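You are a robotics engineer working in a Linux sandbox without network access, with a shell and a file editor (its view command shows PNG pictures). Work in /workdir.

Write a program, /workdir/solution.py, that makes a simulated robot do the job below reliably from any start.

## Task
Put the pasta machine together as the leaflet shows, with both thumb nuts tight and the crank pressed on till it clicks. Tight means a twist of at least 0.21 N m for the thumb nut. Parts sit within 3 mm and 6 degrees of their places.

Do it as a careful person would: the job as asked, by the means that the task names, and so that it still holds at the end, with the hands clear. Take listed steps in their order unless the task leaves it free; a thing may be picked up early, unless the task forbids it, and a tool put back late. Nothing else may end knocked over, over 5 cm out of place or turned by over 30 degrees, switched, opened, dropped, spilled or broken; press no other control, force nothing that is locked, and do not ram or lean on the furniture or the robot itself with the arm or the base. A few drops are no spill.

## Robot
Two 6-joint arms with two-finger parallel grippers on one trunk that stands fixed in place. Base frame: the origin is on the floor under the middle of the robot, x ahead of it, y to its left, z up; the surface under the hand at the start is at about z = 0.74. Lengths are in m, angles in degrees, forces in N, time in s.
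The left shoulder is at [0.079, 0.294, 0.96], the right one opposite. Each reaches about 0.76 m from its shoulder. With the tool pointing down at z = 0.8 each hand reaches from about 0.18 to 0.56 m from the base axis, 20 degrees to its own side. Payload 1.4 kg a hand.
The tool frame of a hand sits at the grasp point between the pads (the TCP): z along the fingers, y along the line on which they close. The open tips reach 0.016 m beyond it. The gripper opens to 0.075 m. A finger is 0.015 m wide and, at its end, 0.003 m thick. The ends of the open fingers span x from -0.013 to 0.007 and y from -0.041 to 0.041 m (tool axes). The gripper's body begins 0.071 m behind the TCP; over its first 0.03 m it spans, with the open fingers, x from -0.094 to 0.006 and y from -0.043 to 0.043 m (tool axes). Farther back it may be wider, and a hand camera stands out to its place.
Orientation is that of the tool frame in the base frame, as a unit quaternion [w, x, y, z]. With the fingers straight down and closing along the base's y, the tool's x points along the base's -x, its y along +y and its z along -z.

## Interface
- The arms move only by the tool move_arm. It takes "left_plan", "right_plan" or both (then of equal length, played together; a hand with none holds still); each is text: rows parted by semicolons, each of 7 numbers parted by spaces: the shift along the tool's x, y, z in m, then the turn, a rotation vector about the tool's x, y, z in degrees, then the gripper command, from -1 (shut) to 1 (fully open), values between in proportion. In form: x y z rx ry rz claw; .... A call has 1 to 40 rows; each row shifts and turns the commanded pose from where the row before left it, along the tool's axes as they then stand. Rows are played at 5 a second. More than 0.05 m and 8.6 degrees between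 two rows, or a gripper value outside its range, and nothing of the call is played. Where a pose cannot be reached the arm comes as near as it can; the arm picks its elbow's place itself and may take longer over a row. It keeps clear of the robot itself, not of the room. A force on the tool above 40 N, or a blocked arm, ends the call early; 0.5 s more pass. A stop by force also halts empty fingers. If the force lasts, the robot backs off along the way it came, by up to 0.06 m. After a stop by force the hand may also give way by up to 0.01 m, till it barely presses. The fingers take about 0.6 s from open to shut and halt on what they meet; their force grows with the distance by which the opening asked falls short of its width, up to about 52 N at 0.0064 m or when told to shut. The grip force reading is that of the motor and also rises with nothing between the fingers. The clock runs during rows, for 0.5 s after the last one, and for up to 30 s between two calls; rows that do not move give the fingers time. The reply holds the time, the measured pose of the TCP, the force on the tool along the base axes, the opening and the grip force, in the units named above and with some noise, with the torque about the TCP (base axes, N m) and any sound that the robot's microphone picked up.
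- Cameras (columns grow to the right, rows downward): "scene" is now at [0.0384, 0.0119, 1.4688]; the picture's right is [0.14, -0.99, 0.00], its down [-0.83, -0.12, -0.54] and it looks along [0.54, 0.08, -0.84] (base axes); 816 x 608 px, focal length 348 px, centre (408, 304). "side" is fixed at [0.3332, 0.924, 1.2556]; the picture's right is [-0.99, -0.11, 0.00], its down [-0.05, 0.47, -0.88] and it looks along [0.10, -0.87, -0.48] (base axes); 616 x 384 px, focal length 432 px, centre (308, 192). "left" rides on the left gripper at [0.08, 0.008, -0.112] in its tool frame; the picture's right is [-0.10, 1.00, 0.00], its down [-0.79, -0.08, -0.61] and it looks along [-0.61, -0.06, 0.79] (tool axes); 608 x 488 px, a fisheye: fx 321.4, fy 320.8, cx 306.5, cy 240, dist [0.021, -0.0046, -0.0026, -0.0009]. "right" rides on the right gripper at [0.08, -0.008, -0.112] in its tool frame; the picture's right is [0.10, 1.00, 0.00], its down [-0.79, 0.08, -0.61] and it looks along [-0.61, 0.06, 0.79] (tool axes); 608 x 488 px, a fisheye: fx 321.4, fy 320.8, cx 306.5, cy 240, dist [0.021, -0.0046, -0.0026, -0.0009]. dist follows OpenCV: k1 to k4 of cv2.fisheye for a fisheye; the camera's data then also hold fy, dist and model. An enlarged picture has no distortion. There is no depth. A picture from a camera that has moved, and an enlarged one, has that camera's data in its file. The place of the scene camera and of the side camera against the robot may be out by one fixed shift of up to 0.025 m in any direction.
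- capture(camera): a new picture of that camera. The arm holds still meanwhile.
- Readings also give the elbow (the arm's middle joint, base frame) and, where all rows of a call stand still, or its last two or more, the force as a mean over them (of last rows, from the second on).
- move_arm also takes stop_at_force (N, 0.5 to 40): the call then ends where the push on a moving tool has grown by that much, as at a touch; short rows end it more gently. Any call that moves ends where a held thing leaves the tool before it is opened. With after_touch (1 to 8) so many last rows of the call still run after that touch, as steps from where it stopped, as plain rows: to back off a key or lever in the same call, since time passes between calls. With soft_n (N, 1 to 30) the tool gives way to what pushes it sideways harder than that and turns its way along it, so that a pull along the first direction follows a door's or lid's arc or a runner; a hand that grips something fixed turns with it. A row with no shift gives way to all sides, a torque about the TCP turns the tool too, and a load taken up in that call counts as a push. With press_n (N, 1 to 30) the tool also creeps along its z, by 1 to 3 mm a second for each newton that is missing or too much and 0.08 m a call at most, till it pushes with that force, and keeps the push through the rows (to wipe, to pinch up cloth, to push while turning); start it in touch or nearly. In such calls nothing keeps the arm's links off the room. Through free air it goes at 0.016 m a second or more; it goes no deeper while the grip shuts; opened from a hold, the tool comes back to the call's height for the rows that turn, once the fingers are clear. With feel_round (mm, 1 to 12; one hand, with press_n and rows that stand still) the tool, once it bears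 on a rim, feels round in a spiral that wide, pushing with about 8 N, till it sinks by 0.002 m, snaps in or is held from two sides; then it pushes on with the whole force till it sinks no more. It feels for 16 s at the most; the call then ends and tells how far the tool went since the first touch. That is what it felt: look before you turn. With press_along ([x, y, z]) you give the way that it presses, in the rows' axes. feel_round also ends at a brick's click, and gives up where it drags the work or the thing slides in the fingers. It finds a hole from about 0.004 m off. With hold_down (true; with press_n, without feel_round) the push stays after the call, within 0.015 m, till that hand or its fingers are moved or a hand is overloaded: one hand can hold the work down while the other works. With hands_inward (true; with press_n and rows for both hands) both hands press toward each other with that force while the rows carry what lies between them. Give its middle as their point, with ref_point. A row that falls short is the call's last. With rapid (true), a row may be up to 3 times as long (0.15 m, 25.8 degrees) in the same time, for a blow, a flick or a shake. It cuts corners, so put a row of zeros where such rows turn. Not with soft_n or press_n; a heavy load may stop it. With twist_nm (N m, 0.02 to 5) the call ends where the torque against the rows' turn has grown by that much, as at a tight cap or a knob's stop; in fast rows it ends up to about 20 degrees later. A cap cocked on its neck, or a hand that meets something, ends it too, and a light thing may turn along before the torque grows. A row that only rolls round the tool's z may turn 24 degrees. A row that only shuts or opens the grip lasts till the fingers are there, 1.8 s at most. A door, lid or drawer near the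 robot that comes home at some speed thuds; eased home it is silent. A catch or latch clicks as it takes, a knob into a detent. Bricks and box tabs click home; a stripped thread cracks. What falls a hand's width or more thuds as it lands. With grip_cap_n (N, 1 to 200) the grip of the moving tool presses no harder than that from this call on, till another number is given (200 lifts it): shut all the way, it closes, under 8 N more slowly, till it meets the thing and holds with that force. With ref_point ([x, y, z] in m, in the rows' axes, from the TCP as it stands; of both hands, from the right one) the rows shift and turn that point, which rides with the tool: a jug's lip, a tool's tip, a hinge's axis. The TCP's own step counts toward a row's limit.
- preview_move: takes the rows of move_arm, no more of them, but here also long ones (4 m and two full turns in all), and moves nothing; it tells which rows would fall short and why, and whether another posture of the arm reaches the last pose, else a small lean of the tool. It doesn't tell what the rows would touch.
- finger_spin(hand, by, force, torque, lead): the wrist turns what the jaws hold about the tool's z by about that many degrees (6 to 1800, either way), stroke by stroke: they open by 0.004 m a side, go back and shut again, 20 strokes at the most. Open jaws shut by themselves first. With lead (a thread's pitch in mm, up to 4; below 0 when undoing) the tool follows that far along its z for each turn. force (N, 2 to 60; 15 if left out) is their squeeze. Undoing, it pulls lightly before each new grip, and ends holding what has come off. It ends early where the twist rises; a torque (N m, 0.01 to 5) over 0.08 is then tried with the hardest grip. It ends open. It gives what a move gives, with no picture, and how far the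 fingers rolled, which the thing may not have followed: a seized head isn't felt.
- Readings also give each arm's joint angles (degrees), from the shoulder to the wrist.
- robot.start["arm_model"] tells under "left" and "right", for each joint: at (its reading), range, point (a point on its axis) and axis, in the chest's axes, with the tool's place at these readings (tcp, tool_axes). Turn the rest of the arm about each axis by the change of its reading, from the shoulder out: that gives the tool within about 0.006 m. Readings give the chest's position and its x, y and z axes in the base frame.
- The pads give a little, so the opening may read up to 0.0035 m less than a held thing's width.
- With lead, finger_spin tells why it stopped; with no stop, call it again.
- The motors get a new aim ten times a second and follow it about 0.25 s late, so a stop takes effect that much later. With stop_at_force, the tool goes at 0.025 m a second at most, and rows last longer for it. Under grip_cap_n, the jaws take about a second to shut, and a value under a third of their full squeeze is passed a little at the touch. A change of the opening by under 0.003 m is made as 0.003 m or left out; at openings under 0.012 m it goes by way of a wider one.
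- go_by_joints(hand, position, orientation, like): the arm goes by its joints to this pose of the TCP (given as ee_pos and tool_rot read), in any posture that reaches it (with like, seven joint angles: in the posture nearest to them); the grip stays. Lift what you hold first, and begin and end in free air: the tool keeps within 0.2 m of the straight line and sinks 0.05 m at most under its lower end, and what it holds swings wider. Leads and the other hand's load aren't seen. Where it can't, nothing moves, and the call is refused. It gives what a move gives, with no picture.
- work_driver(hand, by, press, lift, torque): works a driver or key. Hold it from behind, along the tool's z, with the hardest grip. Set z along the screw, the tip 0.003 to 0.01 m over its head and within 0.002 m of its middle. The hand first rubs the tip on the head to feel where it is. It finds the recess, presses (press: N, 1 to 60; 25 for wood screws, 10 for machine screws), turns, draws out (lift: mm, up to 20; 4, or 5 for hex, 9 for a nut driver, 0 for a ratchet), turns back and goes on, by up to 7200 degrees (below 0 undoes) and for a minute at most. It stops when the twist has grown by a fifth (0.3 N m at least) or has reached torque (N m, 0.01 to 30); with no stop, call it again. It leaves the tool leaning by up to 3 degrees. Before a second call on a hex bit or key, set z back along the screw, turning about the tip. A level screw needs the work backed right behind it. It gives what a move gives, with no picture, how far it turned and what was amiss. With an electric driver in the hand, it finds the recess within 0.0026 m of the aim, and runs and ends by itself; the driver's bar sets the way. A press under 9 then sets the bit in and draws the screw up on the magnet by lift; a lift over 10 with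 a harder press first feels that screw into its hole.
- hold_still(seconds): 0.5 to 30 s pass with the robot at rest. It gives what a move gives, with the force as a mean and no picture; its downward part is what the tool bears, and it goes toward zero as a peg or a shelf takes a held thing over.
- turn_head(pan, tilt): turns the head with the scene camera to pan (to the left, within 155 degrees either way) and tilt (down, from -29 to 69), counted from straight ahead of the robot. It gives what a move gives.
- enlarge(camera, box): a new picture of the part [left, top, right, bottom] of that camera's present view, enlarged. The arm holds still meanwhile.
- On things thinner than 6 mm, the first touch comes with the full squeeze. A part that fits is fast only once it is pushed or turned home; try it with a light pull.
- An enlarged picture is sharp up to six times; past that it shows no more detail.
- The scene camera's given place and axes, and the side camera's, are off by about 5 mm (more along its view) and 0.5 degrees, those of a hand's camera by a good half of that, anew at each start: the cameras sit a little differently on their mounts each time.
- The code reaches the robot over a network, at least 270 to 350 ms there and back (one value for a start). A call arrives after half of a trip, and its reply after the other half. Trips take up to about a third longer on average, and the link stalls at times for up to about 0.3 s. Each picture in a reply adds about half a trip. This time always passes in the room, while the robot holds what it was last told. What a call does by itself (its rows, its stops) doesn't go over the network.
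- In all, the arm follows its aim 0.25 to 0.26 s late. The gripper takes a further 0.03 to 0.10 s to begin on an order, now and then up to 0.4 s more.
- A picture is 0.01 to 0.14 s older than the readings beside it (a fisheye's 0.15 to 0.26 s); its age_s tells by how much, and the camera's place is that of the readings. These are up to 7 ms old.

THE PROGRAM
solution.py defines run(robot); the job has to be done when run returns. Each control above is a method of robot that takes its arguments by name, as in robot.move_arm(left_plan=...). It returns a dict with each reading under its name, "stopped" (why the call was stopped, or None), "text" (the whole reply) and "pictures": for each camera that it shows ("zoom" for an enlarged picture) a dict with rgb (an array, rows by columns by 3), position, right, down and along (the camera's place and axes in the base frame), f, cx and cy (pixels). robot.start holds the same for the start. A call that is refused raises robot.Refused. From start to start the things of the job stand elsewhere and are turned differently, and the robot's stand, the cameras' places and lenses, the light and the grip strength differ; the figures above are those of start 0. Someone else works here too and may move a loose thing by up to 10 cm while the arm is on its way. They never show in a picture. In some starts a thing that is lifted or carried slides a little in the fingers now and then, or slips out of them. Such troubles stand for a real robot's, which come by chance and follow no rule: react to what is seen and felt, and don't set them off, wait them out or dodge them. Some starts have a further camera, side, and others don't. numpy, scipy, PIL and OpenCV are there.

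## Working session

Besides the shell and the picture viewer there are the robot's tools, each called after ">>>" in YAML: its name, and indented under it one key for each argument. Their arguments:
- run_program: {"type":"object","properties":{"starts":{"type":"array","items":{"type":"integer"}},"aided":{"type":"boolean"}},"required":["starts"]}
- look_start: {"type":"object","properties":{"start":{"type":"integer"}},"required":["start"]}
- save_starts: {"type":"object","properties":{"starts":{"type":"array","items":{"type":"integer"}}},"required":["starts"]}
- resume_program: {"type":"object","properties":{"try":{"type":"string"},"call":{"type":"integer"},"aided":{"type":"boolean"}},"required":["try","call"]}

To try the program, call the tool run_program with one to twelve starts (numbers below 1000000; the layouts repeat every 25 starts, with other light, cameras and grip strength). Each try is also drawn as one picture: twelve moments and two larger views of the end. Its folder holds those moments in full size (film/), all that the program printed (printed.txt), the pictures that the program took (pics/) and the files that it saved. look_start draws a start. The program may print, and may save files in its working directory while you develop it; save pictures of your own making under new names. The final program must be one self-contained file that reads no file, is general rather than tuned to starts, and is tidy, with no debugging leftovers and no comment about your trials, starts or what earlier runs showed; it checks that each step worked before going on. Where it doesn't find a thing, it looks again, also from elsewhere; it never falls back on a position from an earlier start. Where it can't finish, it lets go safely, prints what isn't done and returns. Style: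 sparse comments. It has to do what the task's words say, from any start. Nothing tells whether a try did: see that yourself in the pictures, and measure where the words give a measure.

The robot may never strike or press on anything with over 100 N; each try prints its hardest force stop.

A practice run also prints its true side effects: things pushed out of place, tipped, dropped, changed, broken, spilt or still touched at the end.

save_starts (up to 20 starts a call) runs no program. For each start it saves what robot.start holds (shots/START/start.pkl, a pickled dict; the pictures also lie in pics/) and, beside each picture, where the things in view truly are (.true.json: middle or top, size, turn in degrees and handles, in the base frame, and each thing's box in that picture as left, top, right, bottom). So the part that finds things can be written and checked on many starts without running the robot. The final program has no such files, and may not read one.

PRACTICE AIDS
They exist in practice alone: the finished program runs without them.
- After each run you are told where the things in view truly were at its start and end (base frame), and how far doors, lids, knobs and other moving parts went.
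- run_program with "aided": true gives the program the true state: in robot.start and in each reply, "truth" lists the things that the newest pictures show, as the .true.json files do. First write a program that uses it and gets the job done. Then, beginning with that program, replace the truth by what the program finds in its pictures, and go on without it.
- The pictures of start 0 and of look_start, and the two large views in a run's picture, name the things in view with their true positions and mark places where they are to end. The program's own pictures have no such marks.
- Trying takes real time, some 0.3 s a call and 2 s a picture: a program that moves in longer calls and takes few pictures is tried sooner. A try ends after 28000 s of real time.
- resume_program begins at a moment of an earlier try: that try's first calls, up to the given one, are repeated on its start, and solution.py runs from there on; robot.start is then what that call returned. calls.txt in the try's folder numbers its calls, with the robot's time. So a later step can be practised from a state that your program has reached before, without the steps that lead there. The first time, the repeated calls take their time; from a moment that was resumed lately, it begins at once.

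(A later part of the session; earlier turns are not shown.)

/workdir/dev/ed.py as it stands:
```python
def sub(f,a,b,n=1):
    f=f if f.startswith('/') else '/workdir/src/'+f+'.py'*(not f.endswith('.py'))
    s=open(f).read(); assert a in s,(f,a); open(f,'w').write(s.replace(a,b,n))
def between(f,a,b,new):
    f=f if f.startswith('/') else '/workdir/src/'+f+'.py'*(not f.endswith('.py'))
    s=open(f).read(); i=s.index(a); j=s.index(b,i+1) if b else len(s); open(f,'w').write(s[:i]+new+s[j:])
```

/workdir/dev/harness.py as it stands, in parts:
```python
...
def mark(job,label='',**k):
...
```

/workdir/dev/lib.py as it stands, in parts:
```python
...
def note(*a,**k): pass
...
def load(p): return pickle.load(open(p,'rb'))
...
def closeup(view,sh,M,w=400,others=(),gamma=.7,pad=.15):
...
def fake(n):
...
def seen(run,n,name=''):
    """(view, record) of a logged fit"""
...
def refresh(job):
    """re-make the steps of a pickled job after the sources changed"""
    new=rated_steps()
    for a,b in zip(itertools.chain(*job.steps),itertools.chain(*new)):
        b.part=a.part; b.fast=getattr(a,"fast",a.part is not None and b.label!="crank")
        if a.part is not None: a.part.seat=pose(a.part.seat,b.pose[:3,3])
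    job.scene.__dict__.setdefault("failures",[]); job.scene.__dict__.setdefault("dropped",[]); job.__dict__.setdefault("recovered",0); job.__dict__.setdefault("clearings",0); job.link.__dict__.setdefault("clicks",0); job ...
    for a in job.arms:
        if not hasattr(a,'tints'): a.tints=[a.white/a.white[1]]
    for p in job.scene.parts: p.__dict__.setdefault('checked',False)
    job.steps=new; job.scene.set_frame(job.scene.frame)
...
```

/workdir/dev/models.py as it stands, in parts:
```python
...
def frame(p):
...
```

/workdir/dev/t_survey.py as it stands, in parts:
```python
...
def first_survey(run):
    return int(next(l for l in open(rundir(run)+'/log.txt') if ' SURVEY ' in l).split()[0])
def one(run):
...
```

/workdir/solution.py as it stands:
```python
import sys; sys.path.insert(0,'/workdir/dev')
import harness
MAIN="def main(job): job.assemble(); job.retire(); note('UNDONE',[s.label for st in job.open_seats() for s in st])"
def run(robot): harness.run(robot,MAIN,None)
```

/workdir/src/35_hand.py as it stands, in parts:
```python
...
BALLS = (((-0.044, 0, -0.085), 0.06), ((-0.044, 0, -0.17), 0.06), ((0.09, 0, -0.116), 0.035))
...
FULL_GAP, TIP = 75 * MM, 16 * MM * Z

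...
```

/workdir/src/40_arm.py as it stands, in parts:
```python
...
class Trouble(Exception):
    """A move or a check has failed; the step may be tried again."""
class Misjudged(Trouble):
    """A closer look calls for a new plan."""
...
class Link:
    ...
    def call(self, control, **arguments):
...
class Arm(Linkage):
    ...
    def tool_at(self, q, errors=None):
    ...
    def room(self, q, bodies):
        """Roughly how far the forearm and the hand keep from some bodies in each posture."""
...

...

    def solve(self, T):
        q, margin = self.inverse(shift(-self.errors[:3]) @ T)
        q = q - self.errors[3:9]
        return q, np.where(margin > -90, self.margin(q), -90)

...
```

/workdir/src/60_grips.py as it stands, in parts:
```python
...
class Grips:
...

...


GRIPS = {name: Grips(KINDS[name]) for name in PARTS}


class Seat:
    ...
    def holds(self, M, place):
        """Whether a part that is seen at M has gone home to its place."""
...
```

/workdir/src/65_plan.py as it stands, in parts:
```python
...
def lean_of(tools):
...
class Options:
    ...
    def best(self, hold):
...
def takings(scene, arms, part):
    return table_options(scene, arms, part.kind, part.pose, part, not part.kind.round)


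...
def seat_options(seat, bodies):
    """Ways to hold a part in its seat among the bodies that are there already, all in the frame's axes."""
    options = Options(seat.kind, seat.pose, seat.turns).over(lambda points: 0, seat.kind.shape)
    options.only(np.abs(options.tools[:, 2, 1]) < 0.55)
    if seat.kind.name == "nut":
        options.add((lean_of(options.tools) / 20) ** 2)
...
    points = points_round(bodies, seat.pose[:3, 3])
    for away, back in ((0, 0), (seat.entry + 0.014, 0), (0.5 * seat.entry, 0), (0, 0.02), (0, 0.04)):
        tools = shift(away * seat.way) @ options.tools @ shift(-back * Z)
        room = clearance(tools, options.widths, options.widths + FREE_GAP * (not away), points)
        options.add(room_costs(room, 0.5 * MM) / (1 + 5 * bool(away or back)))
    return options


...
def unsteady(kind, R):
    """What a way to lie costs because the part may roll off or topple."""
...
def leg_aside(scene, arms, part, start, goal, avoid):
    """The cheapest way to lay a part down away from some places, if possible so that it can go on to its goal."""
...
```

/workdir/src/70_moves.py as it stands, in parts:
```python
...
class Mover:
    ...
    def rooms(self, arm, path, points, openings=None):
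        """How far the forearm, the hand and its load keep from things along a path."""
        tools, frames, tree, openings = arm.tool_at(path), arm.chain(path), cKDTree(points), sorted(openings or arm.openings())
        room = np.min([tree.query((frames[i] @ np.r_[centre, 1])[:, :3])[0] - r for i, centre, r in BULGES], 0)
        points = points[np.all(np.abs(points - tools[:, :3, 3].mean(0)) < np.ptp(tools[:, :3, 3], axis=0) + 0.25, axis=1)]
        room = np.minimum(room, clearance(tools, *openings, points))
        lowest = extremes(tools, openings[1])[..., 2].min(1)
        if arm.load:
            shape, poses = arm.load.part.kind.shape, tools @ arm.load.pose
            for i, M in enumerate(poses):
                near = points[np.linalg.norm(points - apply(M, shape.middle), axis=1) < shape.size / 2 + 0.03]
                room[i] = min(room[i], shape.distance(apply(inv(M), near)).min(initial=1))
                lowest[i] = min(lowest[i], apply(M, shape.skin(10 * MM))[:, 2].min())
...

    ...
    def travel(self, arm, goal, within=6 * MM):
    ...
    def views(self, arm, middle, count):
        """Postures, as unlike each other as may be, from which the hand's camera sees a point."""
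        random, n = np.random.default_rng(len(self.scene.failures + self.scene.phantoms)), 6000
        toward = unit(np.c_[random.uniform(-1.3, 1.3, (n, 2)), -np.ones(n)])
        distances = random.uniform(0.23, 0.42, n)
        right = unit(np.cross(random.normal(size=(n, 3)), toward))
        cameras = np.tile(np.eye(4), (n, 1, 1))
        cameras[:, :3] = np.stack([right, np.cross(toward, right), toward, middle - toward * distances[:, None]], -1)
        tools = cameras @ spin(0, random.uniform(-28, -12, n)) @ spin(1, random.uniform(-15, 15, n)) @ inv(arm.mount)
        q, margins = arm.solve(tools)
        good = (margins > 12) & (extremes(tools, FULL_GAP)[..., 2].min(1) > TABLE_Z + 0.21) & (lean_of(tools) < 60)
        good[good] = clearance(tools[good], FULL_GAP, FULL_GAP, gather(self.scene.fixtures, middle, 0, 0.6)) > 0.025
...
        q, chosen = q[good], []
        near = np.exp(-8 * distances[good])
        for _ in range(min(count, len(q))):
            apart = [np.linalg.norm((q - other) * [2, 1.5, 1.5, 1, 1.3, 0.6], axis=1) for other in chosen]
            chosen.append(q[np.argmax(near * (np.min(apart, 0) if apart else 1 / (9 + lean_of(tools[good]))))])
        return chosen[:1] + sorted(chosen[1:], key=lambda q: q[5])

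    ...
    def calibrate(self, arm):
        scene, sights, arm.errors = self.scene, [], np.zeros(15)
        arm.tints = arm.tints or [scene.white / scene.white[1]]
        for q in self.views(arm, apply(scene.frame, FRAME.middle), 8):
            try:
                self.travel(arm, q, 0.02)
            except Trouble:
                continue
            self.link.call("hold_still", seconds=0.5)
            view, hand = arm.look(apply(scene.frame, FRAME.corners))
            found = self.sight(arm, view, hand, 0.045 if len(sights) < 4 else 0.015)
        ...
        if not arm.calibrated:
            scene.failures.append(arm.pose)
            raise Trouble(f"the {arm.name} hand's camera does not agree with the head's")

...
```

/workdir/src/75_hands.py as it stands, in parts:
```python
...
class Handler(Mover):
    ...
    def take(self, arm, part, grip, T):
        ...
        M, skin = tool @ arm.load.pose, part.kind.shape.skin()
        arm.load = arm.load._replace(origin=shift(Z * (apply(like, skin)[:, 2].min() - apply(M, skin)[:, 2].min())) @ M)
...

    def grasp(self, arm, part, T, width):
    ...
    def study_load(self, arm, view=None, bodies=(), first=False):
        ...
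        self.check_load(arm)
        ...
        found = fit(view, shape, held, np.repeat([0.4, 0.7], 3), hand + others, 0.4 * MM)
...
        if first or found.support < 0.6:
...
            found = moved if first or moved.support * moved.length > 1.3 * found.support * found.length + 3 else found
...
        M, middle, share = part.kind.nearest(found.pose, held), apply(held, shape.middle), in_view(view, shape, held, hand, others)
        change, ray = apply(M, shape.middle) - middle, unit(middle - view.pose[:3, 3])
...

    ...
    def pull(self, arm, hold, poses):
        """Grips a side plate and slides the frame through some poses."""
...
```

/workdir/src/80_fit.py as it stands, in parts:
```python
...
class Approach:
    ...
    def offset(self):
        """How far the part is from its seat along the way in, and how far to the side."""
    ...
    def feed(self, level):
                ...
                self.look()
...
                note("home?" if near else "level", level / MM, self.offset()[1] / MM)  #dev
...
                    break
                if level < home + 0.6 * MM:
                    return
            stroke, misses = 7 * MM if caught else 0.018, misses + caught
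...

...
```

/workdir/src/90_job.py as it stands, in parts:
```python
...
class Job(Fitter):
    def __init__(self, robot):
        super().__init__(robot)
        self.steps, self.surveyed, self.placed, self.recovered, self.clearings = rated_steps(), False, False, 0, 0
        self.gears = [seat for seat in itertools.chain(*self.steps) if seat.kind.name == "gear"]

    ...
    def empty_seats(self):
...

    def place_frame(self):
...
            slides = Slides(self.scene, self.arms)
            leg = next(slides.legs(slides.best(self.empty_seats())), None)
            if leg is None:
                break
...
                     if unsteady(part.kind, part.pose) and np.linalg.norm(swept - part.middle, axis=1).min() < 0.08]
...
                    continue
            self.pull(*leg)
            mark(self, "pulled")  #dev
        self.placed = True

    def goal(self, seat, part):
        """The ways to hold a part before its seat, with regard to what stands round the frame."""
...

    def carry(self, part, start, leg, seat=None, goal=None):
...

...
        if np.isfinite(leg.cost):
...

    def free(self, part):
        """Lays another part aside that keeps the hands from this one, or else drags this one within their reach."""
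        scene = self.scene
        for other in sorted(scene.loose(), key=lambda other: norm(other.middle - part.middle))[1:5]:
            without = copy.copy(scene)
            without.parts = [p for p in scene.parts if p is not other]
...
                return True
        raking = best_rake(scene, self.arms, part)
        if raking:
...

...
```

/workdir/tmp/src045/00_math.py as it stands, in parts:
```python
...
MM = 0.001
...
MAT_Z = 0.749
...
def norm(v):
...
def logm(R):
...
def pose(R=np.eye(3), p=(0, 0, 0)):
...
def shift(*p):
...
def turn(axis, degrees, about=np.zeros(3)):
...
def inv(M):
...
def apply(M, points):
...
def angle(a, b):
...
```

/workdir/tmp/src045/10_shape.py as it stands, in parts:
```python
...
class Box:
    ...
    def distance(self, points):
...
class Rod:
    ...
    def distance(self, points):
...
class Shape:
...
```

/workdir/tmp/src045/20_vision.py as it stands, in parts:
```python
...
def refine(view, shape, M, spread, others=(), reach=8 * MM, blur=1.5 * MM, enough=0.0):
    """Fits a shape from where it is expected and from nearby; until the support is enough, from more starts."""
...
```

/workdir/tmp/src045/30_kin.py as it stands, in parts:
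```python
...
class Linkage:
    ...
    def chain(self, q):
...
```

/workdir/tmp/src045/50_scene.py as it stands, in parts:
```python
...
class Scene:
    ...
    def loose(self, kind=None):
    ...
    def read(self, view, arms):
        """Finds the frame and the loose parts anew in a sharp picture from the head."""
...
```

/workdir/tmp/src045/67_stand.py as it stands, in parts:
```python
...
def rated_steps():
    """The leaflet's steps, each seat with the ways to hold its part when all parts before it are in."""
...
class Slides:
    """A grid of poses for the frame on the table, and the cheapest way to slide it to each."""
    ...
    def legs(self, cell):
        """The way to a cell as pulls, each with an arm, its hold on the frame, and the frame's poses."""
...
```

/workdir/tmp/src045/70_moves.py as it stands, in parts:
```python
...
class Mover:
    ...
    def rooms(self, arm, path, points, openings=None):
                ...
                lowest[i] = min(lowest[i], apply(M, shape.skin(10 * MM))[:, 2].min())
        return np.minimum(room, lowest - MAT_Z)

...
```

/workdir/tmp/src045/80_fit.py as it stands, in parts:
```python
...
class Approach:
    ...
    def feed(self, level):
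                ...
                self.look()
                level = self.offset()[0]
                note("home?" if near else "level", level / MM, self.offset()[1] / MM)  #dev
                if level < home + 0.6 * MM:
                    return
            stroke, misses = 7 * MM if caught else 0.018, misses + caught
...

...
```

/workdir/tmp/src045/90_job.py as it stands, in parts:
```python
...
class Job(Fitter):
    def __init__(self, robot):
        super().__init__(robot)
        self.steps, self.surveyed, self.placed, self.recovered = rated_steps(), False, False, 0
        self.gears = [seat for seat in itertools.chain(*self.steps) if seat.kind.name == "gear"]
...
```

```bash
cd /workdir; cp -r src tmp/src045; cat > /tmp/e.py <<'E'
from ed import *
# self room
sub('35_hand','''FULL_GAP, TIP =''','''MAST = Shape([Rod(2, (-50, 0), (860, 1400), 35, OTHER)])
FULL_GAP, TIP =''')
sub('40_arm','''    def solve(self, T):''','''    def own_room(self, q):
        """Roughly how far the hand keeps from its own shoulder and upper arm, and from the head's mast."""
        frames, T = self.chain(q), self.tool_at(q)
        rooms = [shape.distance((np.linalg.inv(M) @ T @ np.r_[centre, 1])[:, :3]) - radius
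                 for shape, M in zip(LINKS[:2], frames) for centre, radius in BALLS]
        return np.min([*rooms, self.room(q, [(MAST, UPRIGHT)])], 0)

    def solve(self, T):''')
sub('70_moves','''        return np.minimum(room, lowest - MAT_Z)''','''        return np.min([room, lowest - MAT_Z, arm.own_room(path) + 0.015], 0)''')
sub('70_moves','''        q, chosen = q[good], []''','''        good[good] = arm.own_room(q[good]) > 0.05
        q, chosen = q[good], []''')
sub('70_moves','''            self.travel(arm, q, 0.02)
            self.link.call("hold_still", seconds=0.5)''','''            try:
                self.travel(arm, q, 0.02)
            except Trouble:
                continue
            self.link.call("hold_still", seconds=0.5)''')
sub('70_moves','''            scene.failures.append(arm.pose)
            raise Trouble(f"the {arm.name} hand's camera''','''            scene.failures.append(arm.pose)
            raise Trouble(f"the {arm.name} hand's camera''')
# keeper
sub('65_plan','''        options.add((lean_of(options.tools) / 20) ** 2)
''','''        options.add((lean_of(options.tools) / 20) ** 2)
    if seat.kind.name == "keeper":
        options.add((((options.tools @ np.r_[0.011 * Z, 1])[:, 1] - seat.pose[1, 3]) / 0.02) ** 4)
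''')
sub('60_grips','''

GRIPS = {''','''
    def nearest(self, tools):
        """The number of the grip that is most like any of some tool poses."""
        return int(np.linalg.norm((self.tools[:, None] - tools) * [1, 1, 1, 25], axis=(2, 3)).min(1).argmin())


GRIPS = {''')
sub('75_hands','''        arm.load = arm.load._replace(origin=shift(Z * (apply(like, skin)[:, 2].min() - apply(M, skin)[:, 2].min())) @ M)
''','''        arm.load = arm.load._replace(origin=shift(Z * (apply(like, skin)[:, 2].min() - apply(M, skin)[:, 2].min())) @ M)
        if angle(arm.load.pose[:3, 2], held[:3, 2]) > 120:
            arm.load = arm.load._replace(grip=GRIPS[part.kind.name].nearest(part.kind.turns @ inv(arm.load.pose)))
            raise Misjudged(f"the {part.kind.name} is the other way up")
''')
between('75_hands','''        if first or found.support < 0.6:
            moved = refine''','''        M, middle, share =''','''        refit = partial(refine, view, shape, spread=(3, 1, 3, 2, 6, 2), others=hand + others, reach=6 * MM, blur=MM, enough=0.55)
        if first or found.support < 0.6:
            moved = refit(held)
            found = moved if first or moved.support * moved.length > 1.3 * found.support * found.length + 3 else found
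        if part.kind.name == "keeper" and found.support < 0.55:
            starts = [found.pose, *(turn(Y, degrees, 0.01 * Z) @ held for degrees in (-20, -10, 10, 20))]
            for moved in map(refit, starts + [found.pose @ turn(Y, 180, shape.middle)] * first):
                found = moved if moved.support > found.support + 0.08 and moved.length > 0.8 * found.length else found
''')
sub('80_fit','''                level = self.offset()[0]
                note("home?" if near else "level", level / MM, self.offset()[1] / MM)  #dev
                if level < home + 0.6 * MM:
''','''                level, beside = self.offset()
                note("home?" if near else "level", level / MM, self.offset()[1] / MM)  #dev
                if norm(beside) > 7 * MM:
                    break
                if level < home + 0.6 * MM:
''')
# rim nut
between('90_job','''    def place_frame(self):''','''    def goal(self, seat, part):''','''    def place_frame(self):
        """Slides the frame to where the hands can best reach the empty seats; a nut that would roll off is moved first."""
        for _ in range(8):
            slides = Slides(self.scene, self.arms)
            leg = next(slides.legs(slides.best(self.empty_seats())), None)
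            if leg is None:
                break
            swept = np.vstack([apply(M, FRAME.corners[FRAME.corners[:, 2] < MM]) for M in leg[2]])
            shaky = [part for part in self.scene.loose(KINDS["nut"])
                     if unsteady(part.kind, part.pose @ UPRIGHT) and np.linalg.norm(swept - part.middle, axis=1).min() < 0.08]
            if shaky and self.clearings < 4:
                self.clearings += 1
                if self.lay_aside(shaky[0], swept):
                    continue
            self.pull(*leg)
            mark(self, "pulled")  #dev
        self.placed = True

''')
sub('90_job','part.pose @ UPRIGHT','part.pose')
sub('90_job','''self.recovered = rated_steps(), False, False, 0''','''self.recovered, self.clearings = rated_steps(), False, False, 0, 0''')
between('90_job','''    def free(self, part):''','''        raking = best_rake''','''    def lay_aside(self, part, avoid):
        """Lays a part down away from some places, if there is a way to."""
        start, seats = takings(self.scene, self.arms, part), [seat for seat in self.empty_seats() if seat.kind is part.kind]
        goal, fitting = np.min([self.goal(seat, part).holds for seat in seats], 0), seats[0].options.index
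        goal[:, fitting] = np.minimum(goal[:, fitting], RELAY)
        leg = leg_aside(self.scene, self.arms, part, start.holds, goal, avoid)
        note("aside", part.kind.name, leg.cost, leg.hold)  #dev
        if np.isfinite(leg.cost):
            self.carry(part, start, leg)
        return np.isfinite(leg.cost)

    def free(self, part):
        """Lays another part aside that keeps the hands from this one, or else drags this one within their reach."""
        scene = self.scene
        for other in sorted(scene.loose(), key=lambda other: norm(other.middle - part.middle))[1:5]:
            without = copy.copy(scene)
            without.parts = [p for p in scene.parts if p is not other]
            if np.isfinite(takings(without, self.arms, part).holds.min()) and self.lay_aside(other, [part.middle]):
                return True
''')
E
./py /tmp/e.py; sed -i 's/job.__dict__.setdefault("recovered",0);/job.__dict__.setdefault("recovered",0); job.__dict__.setdefault("clearings",0);/' dev/lib.py; sed -n '/^def turn/,/^def /p;/^def angle/,/^def /p' src/00_math.py
```

```text
def turn(axis, degrees, about=np.zeros(3)):
    R = expm(unit(axis) * np.radians(degrees))
    return pose(R, about - R @ about)


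def inv(M):
def angle(a, b):
    return float(np.degrees(np.arccos(np.clip(unit(a) @ unit(b), -1, 1))))


def gap(A, B):
```

```bash
cd /workdir; cat > /tmp/e.py <<'E'
from ed import *
sub('75_hands','reach=6 * MM, blur=MM, enough=0.55)','reach=6 * MM, blur=MM)')
sub('75_hands','moved = refit(held)','moved = refit(held, enough=0.55)')
E
./py /tmp/e.py; cat > /tmp/a.py <<'E'
from lib import *
import re
sh=SHAPES['keeper']
for d in sorted(glob.glob('/workdir/runs/04[345]*')):
    L=open(d+'/log.txt').read().splitlines(); prev=''
    for l in L:
        m=re.match(r'(\d+) SEE held keeper ([\d.]+)',l)
        if m and float(m[2])<0.55:
            v,rec=seen(d,int(m[1]),'held'); M=rec['items'][0][1]; o=rec['others']; first=' lifted ' in prev
            refit=partial(refine,v,sh,spread=(3,1,3,2,6,2),others=o,reach=6*MM,blur=MM)
            found=f0=fit(v,sh,M,np.repeat([0.4,0.7],3),o,0.4*MM)
            for moved in map(refit,[M,*(turn(Y,g,0.01*Z)@M for g in (-20,-10,10,20))]+[M@turn(Y,180,sh.middle)]*first):
                found=moved if moved.support>found.support+0.08 and moved.length>0.8*found.length else found
            if found is not f0: print(d[14:],m[1],first,m[2],'%.2f -> %.2f'%(f0.support,found.support),np.round(gap(found.pose,M),3),flush=True)
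            else: print(d[-3:],m[1],'same',end='; ')
        prev=l
E
./py /tmp/a.py; cd dev; (time timeout 550 python3 fakesim.py "[15,19,20,21,22]" "job.assemble(); job.retire()") 2>&1 | tail -12
```

```text
120 696 same; 120 698 same; 120 718 same; 120 742 same; 124 500 same; 144 568 same; 144 572 same; 144 578 same; 045_start144 587 False 0.30 0.31 -> 0.56 [ 0.018 22.208]
144 660 same; 045_start144 989 True 0.45 0.44 -> 0.60 [  0.009 179.685]
144 991 same; 144 997 same; 144 1001 same; 144 1018 same; 144 1027 same; 144 1036 same; 144 1045 same; 144 1054 same; 144 1058 same; 144 1066 same; 045_start144 1075 False 0.44 0.44 -> 0.53 [0.003 1.148]
144 1084 same; 144 1093 same; 045_start144 1100 False 0.47 0.48 -> 0.57 [0.004 1.903]
045_start144 1121 True 0.48 0.47 -> 0.61 [  0.008 179.792]
144 1125 same; 144 1130 same; 144 1137 same; 144 1147 same; 144 1164 same; 144 1173 same; 144 1180 same; 15 calls 576 simtime 789 cpu 54 fitted 19
19 calls 652 simtime 986 cpu 56 fitted 19
20 calls 580 simtime 828 cpu 49 fitted 19
21 calls 575 simtime 791 cpu 49 fitted 19
22 calls 554 simtime 775 cpu 43 fitted 19

real	2m40.190s
user	4m29.159s
sys	0m1.601s
```

```bash
cd /workdir; cat > /tmp/a.py <<'E'
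from lib import *
sh=SHAPES['keeper']
ims=[]
for n in (568,572,578):
    v,rec=seen('045_start144',n,'held'); M=rec['items'][0][1]; o=rec['others']
    a=refine(v,sh,M,(3,1,3,2,6,2),o,6*MM,MM,enough=0.55)
    print(n,a.support,(apply(a.pose,sh.middle)-apply(M,sh.middle))/MM,np.degrees(logm(a.pose@inv(M))))
    ims+=[closeup(v,sh,M,450,o),closeup(v,sh,a.pose,450,o)]
ims=[cv2.resize(i,(450,360)) for i in ims]
cv2.imwrite('/workdir/tmp/m.png',np.vstack([np.hstack(ims[0::2]),np.hstack(ims[1::2])])[...,::-1])
E
rm -f tmp/m.png; ./py /tmp/a.py; grep -n "aside\|SETBACK\|pulled \(done\)\?$\|MARK pulled" tmp/fake{15,19,20,21}.txt | cut -c1-150 | head -30; grep -n "^5[6-7][0-9] " runs/045_start144/log.txt | cut -c1-170 | head -20
```

```text
568 0.6315997389396054 [-0.0419 -1.3495  4.2241] [1.7299 2.2715 0.8554]
572 0.6180401819801239 [-0.1308 -1.2791  4.2115] [1.8215 2.1854 0.9768]
578 0.4975128994020233 [-1.2797 -0.2908  3.5536] [0.6118 0.598  0.331 ]
tmp/fake15.txt:25:55 aside nut 33.49 (1 12)
tmp/fake19.txt:25:55 aside nut 34.64 (0 12)
tmp/fake20.txt:25:55 aside nut 33.77 (0 34)
tmp/fake21.txt:25:55 aside nut 33.38 (1 12)
457:564 at grip [-0.61 1.74 -0.00] [-0.10 0.29 0.28 -0.12 -0.38 -0.31]
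458:565 gripped 26.10 27.00 [-1.34 1.87 0.69]
459:567 lifted 26.10 [-0.13 -0.27 -0.16 -0.22 -0.31 -0.29] [0.80 0.40 -1.70]
460:568 SEE held keeper 0.48 [-5.79 -0.11 8.31] [0.77 -1.37 -1.84] 1.00 1
461:568 MARK taken t=1068 real=1796 cpu=217
462:568 shortfall 0
463:568 way right 2 24.53 1 30.00 30.00 4.90 1
464:572 SEE held keeper 0.47 [0.06 -0.06 0.18] [0.12 0.18 -0.17] 1.00 0.50
465:572 SEE aim 0.51 [0.59 -0.12 -1.43] [0.03 0.06 -0.31]
466:577 hover 25.33 [0.94 0.04 0.00] [-0.07 0.03 -0.15 -0.09 0.01 -0.01]
467:578 SEE held keeper 0.37 [0.13 0.07 0.23] [0.01 0.22 0.22] 1.00 0.50
468:578 SEE aim 0.56 [-0.13 0.44 0.19] [-0.12 0.03 0.14]
469:578 MARK hover t=1083 real=1824 cpu=222
470:579 peck 0 13.00 -> 19.97 [-0.00 0.00 0.00] [3.11 -2.71 0.00] [-0.94 -0.90 0.05]
```

View /workdir/tmp/m.png

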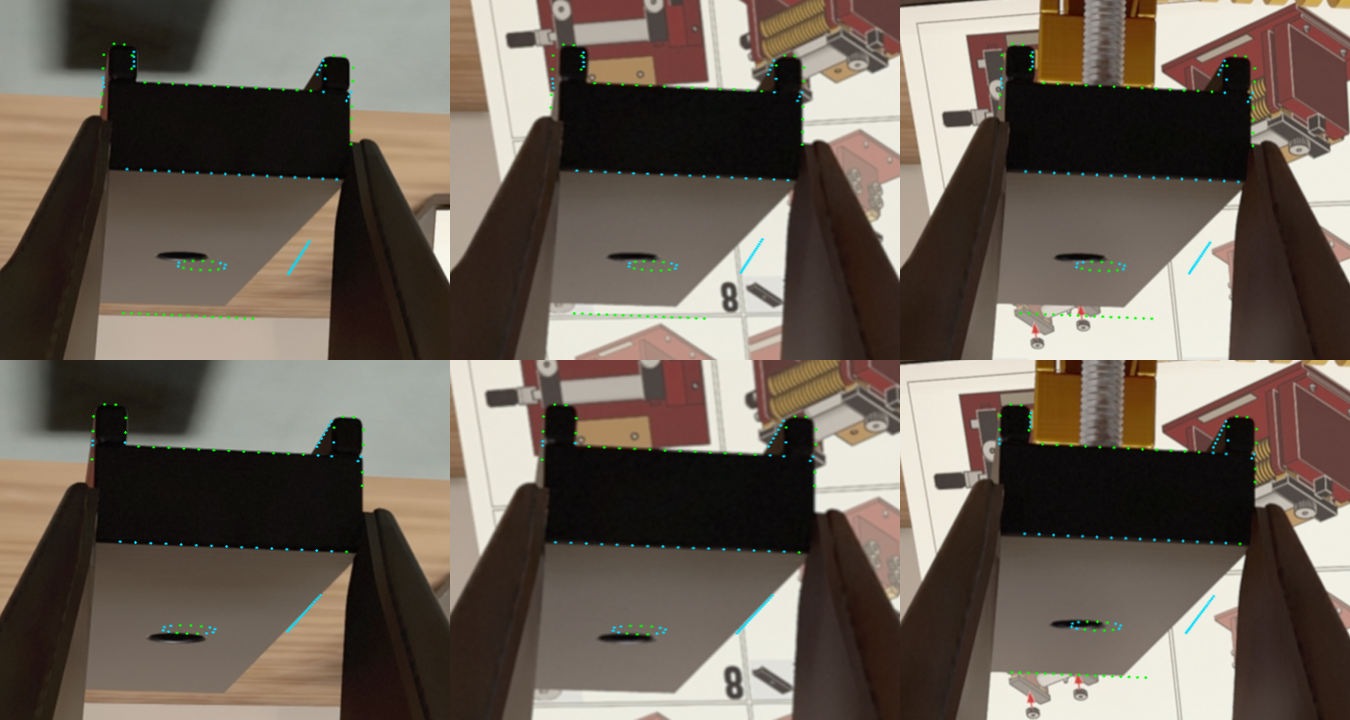

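```bash
cd /workdir; cat > /tmp/a.py <<'E'
from lib import *
for n in (15,19,20,21):
    sc,arms=fake(n); steps=rated_steps(); seat=steps[6][0]
    for p in sc.loose(KINDS['nut']):
        if not unsteady(p.kind,p.pose): continue
        start=takings(sc,arms,p); goal=np.full(start.holds.shape,np.inf); goal[:,seat.options.index]=RELAY
        leg=leg_aside(sc,arms,p,start.holds,goal,[sc.frame[:3,3]])
        M=leg.depot.parts[leg.depot.best(leg.hold)]
        print(n,p.middle,'axis',p.pose[:3,2].round(2),'start',start.holds.min(1).round(1),np.isfinite(start.holds).sum(1),leg.cost,leg.hold,start.holds[leg.hold],M[:3,3],M[:3,2].round(2),leg.depot.holds[leg.hold])
E
./py /tmp/a.py; grep -n "plan.*nut" tmp/fake{15,19,20,21}.txt | cut -c1-150;  grep -n "plan.*nut" runs/04[0-5]*start{40,44,45,46,65,69,70,71,90,94,95,96,115,119,120,121,144}/log.txt 2>/dev/null| cut -c1-150 | head -30
```

```text
15 [ 0.2886 -0.5797  0.7576] axis [-0.01  0.02  1.  ] start [inf  0.] [ 0 12] 8.667578736076495 (np.int64(1), np.int64(0)) 0.0009120495416137234 [ 0.2992 -0.3254  0.74  ] [0. 0. 1.] 0.0
15 [ 0.4091 -0.0448  0.7538] axis [-1.    0.04  0.04] start [1.1 0.2] [ 6 10] 33.38456789361776 (np.int64(1), np.int64(12)) 0.15540120709750704 [ 0.2992 -0.245   0.7536] [ 0. -1.  0.] 0.0
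19 [ 0.4212 -0.2528  0.7578] axis [-0.02  0.01  1.  ] start [1.7 0. ] [ 2 12] 9.390728434229702 (np.int64(1), np.int64(0)) 0.0012414061077537896 [ 0.5033 -0.2413  0.749 ] [0. 0. 1.] 0.0
19 [0.4585 0.2866 0.7538] axis [ 0.17 -0.98 -0.08] start [0.3 inf] [12  0] 34.635822400368966 (np.int64(0), np.int64(12)) 0.3233225195793742 [0.4695 0.3266 0.7626] [-0.26  0.97  0.  ] 0.0
20 [0.3331 0.2356 0.754 ] axis [ 0.22 -0.97 -0.08] start [0.1 3.4] [11  3] 33.44061672735282 (np.int64(0), np.int64(34)) 0.07082504082609982 [0.2867 0.0495 0.7536] [ 0.5  -0.87  0.  ] 0.14062500000646855
21 [ 0.4469 -0.5795  0.7575] axis [-0.02  0.01  1.  ] start [inf  0.] [0 8] 8.667580367353747 (np.int64(1), np.int64(0)) 0.0009136808188641638 [ 0.2928 -0.0658  0.74  ] [0. 0. 1.] 0.0
21 [0.401  0.0405 0.7542] axis [-0.03 -1.   -0.03] start [0.5 0.1] [6 2] 33.38387224617134 (np.int64(1), np.int64(12)) 0.1498480280365029 [0.309  0.0135 0.7536] [-0.5  -0.87  0.  ] 0.0
tmp/fake15.txt:219:385 plan gear side nut [0.30 -0.48 0.76] 12.71 (1 40) False
tmp/fake15.txt:231:413 plan crank side nut [0.29 -0.58 0.76] 0.23 (1 0) False
tmp/fake19.txt:250:445 plan gear side nut [0.42 -0.25 0.76] 7.90 (1 45) False
tmp/fake19.txt:264:474 plan crank side nut [0.48 0.42 0.76] 9.31 (0 7) False
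tmp/fake20.txt:217:383 plan gear side nut [0.30 0.56 0.75] 12.71 (0 40) False
tmp/fake20.txt:230:412 plan crank side nut [0.26 -0.37 0.76] 4.97 (1 45) False
tmp/fake21.txt:220:382 plan gear side nut [0.38 -0.50 0.76] 12.71 (1 40) False
tmp/fake21.txt:232:409 plan crank side nut [0.45 -0.58 0.76] 0.23 (1 0) False
runs/040_start71/log.txt:415:454 plan gear side nut [0.39 0.06 0.75] 43.16 (0 34) True
runs/040_start71/log.txt:422:468 plan gear side nut [0.36 0.05 0.75] 43.34 (0 34) True
runs/040_start71/log.txt:434:485 plan crank side nut [0.44 -0.56 0.76] 0.23 (1 0) False
runs/040_start71/log.txt:529:626 plan gear side nut [0.44 0.18 0.76] 9.66 (1 7) False
runs/044_start115/log.txt:831:994 plan crank side nut [0.27 -0.58 0.76] 0.23 (1 0) False
runs/044_start115/log.txt:898:1065 plan gear side nut [0.39 -0.04 0.75] 12.34 (0 40) False
runs/044_start115/log.txt:927:1100 plan gear side nut [0.40 -0.05 0.75] 15.13 (0 41) False
runs/044_start115/log.txt:959:1138 plan gear side nut [0.39 -0.05 0.75] 0.94 (1 0) False
runs/044_start115/log.txt:987:1172 plan gear side nut [0.40 -0.05 0.75] 45.09 (0 31) True
runs/044_start115/log.txt:1071:1263 plan gear side nut [0.40 -0.05 0.75] 18.31 (0 40) False
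runs/044_start115/log.txt:1103:1301 plan gear side nut [0.40 -0.05 0.75] 20.68 (0 41) False
runs/043_start119/log.txt:459:525 plan gear side nut [0.45 0.29 0.75] 45.49 (0 17) True
runs/043_start119/log.txt:471:542 plan crank side nut [0.42 -0.25 0.76] 4.86 (1 45) False
runs/043_start119/log.txt:573:728 plan gear side nut [0.45 0.34 0.76] 9.34 (0 7) False
runs/044_start120/log.txt:648:746 plan gear side nut [0.33 0.24 0.75] 42.10 (0 34) True
runs/044_start120/log.txt:661:766 plan crank side nut [0.25 -0.36 0.76] 0.37 (1 0) False
runs/044_start120/log.txt:764:875 plan gear side nut [0.52 0.38 0.76] 9.25 (0 7) False
runs/045_start121/log.txt:430:493 plan gear side nut [0.39 0.06 0.75] 42.70 (0 34) True
runs/045_start121/log.txt:437:511 plan crank side nut [0.44 -0.56 0.76] 0.23 (1 0) False
runs/045_start144/log.txt:1024:1184 plan gear side nut [0.46 0.31 0.75] 42.56 (0 12) True
runs/045_start144/log.txt:1036:1200 plan gear side nut [0.43 -0.23 0.76] 9.00 (1 42) False
runs/045_start144/log.txt:1153:1411 plan crank side nut [0.48 0.38 0.76] 10.05 (0 7) False
```

```bash
cd /workdir/dev; (timeout 560 python3 fakesim.py "[13,3,18,0,14,24,7,1]" "job.assemble(); job.retire()") 2>&1 | tail -12; grep -c SETBACK ../tmp/fake{13,3,18,0,14,24,7,1,15,19,20,21,22}.txt; cd /workdir; python3 dev/build.py; wc solution.py; python3 -m pyflakes solution.py 2>/dev/null | head; grep -n "note(\|show(\|mark(\|track(\|#dev" solution.py | head; python3 -c "
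import time; t=time.time(); import solution; print(time.time()-t)"
```

```text
13 calls 568 simtime 767 cpu 38 fitted 19
3 calls 595 simtime 821 cpu 47 fitted 19
18 calls 595 simtime 829 cpu 45 fitted 19
0 calls 609 simtime 836 cpu 51 fitted 19
Setback: no room for the right arm.
14 calls 565 simtime 805 cpu 41 fitted 19
24 calls 564 simtime 766 cpu 38 fitted 19
Setback: no free way for the right arm.
Setback: the guard is not where it was seen.
7 calls 583 simtime 796 cpu 42 fitted 19
1 calls 569 simtime 798 cpu 44 fitted 19
../tmp/fake13.txt:0
../tmp/fake3.txt:0
../tmp/fake18.txt:0
../tmp/fake0.txt:0
../tmp/fake14.txt:1
../tmp/fake24.txt:0
../tmp/fake7.txt:2
../tmp/fake1.txt:0
../tmp/fake15.txt:0
../tmp/fake19.txt:0
../tmp/fake20.txt:0
../tmp/fake21.txt:0
../tmp/fake22.txt:0
  3148  20424 164722 solution.py
2.6311182975769043
```

```bash
cd /workdir/dev; grep -n -B6 -A3 SETBACK ../tmp/fake7.txt | cut -c1-170 | head -40; cp ../tmp/fake7.txt ../tmp/fake7_new.txt; SRC=/workdir/tmp/src045 timeout 300 python3 fakesim.py "[7]" "job.assemble(); job.retire()" 2>&1 | tail -4
```

```text
250-464 peck 0 3.00 -> 2.99 [-0.00 0.00 0.00] [0.00 0.00 0.00] [-0.00 -0.00 0.00]
251-465 shove -0.006417 [0.00 0.01 0.00]
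252-466 home? -0.006417 [0.00 0.01 0.00]
253-470 way right 4 29.50 1 30.00 30.00 5.00 0
254-472 RAKE guard right 45.00 [-0.02 0.02 0.00]
255-472 way right 1 30.00 1 29.50 29.50 -18.30 0
256:472 SETBACK no free way for the right arm
257-472 way right 1 30.00 1 42.07 42.07 6.00 0
258-474 RAKE guard right 30.00 [-0.02 0.02 0.00]
259-474 way right 1 42.07 1 29.00 29.00 5.00 0
260-479 raked None [-0.01 0.01 -3.02] [-21.21 21.21 0.00] [-21.17 21.21 -0.01] [-0.10 -0.20 0.60]
261-481 way right 2 28.80 1 30.00 30.00 6.00 0
262:483 SETBACK the guard is not where it was seen
263-483 way right 1 30.00 1 42.07 42.07 5.50 0
264-485 plan guard [0.65 -0.56 0.76] 31.19 (1 90) True
265-485 way right 1 42.07 1 29.77 29.77 5.50 0
Setback: no free way for the right arm.
Setback: the guard is not where it was seen.
7 calls 583 simtime 796 cpu 44 fitted 19
```

```bash
cd /workdir; python3 dev/build.py; cp solution.py tmp/sol046.py
```

```text
(no output)
```

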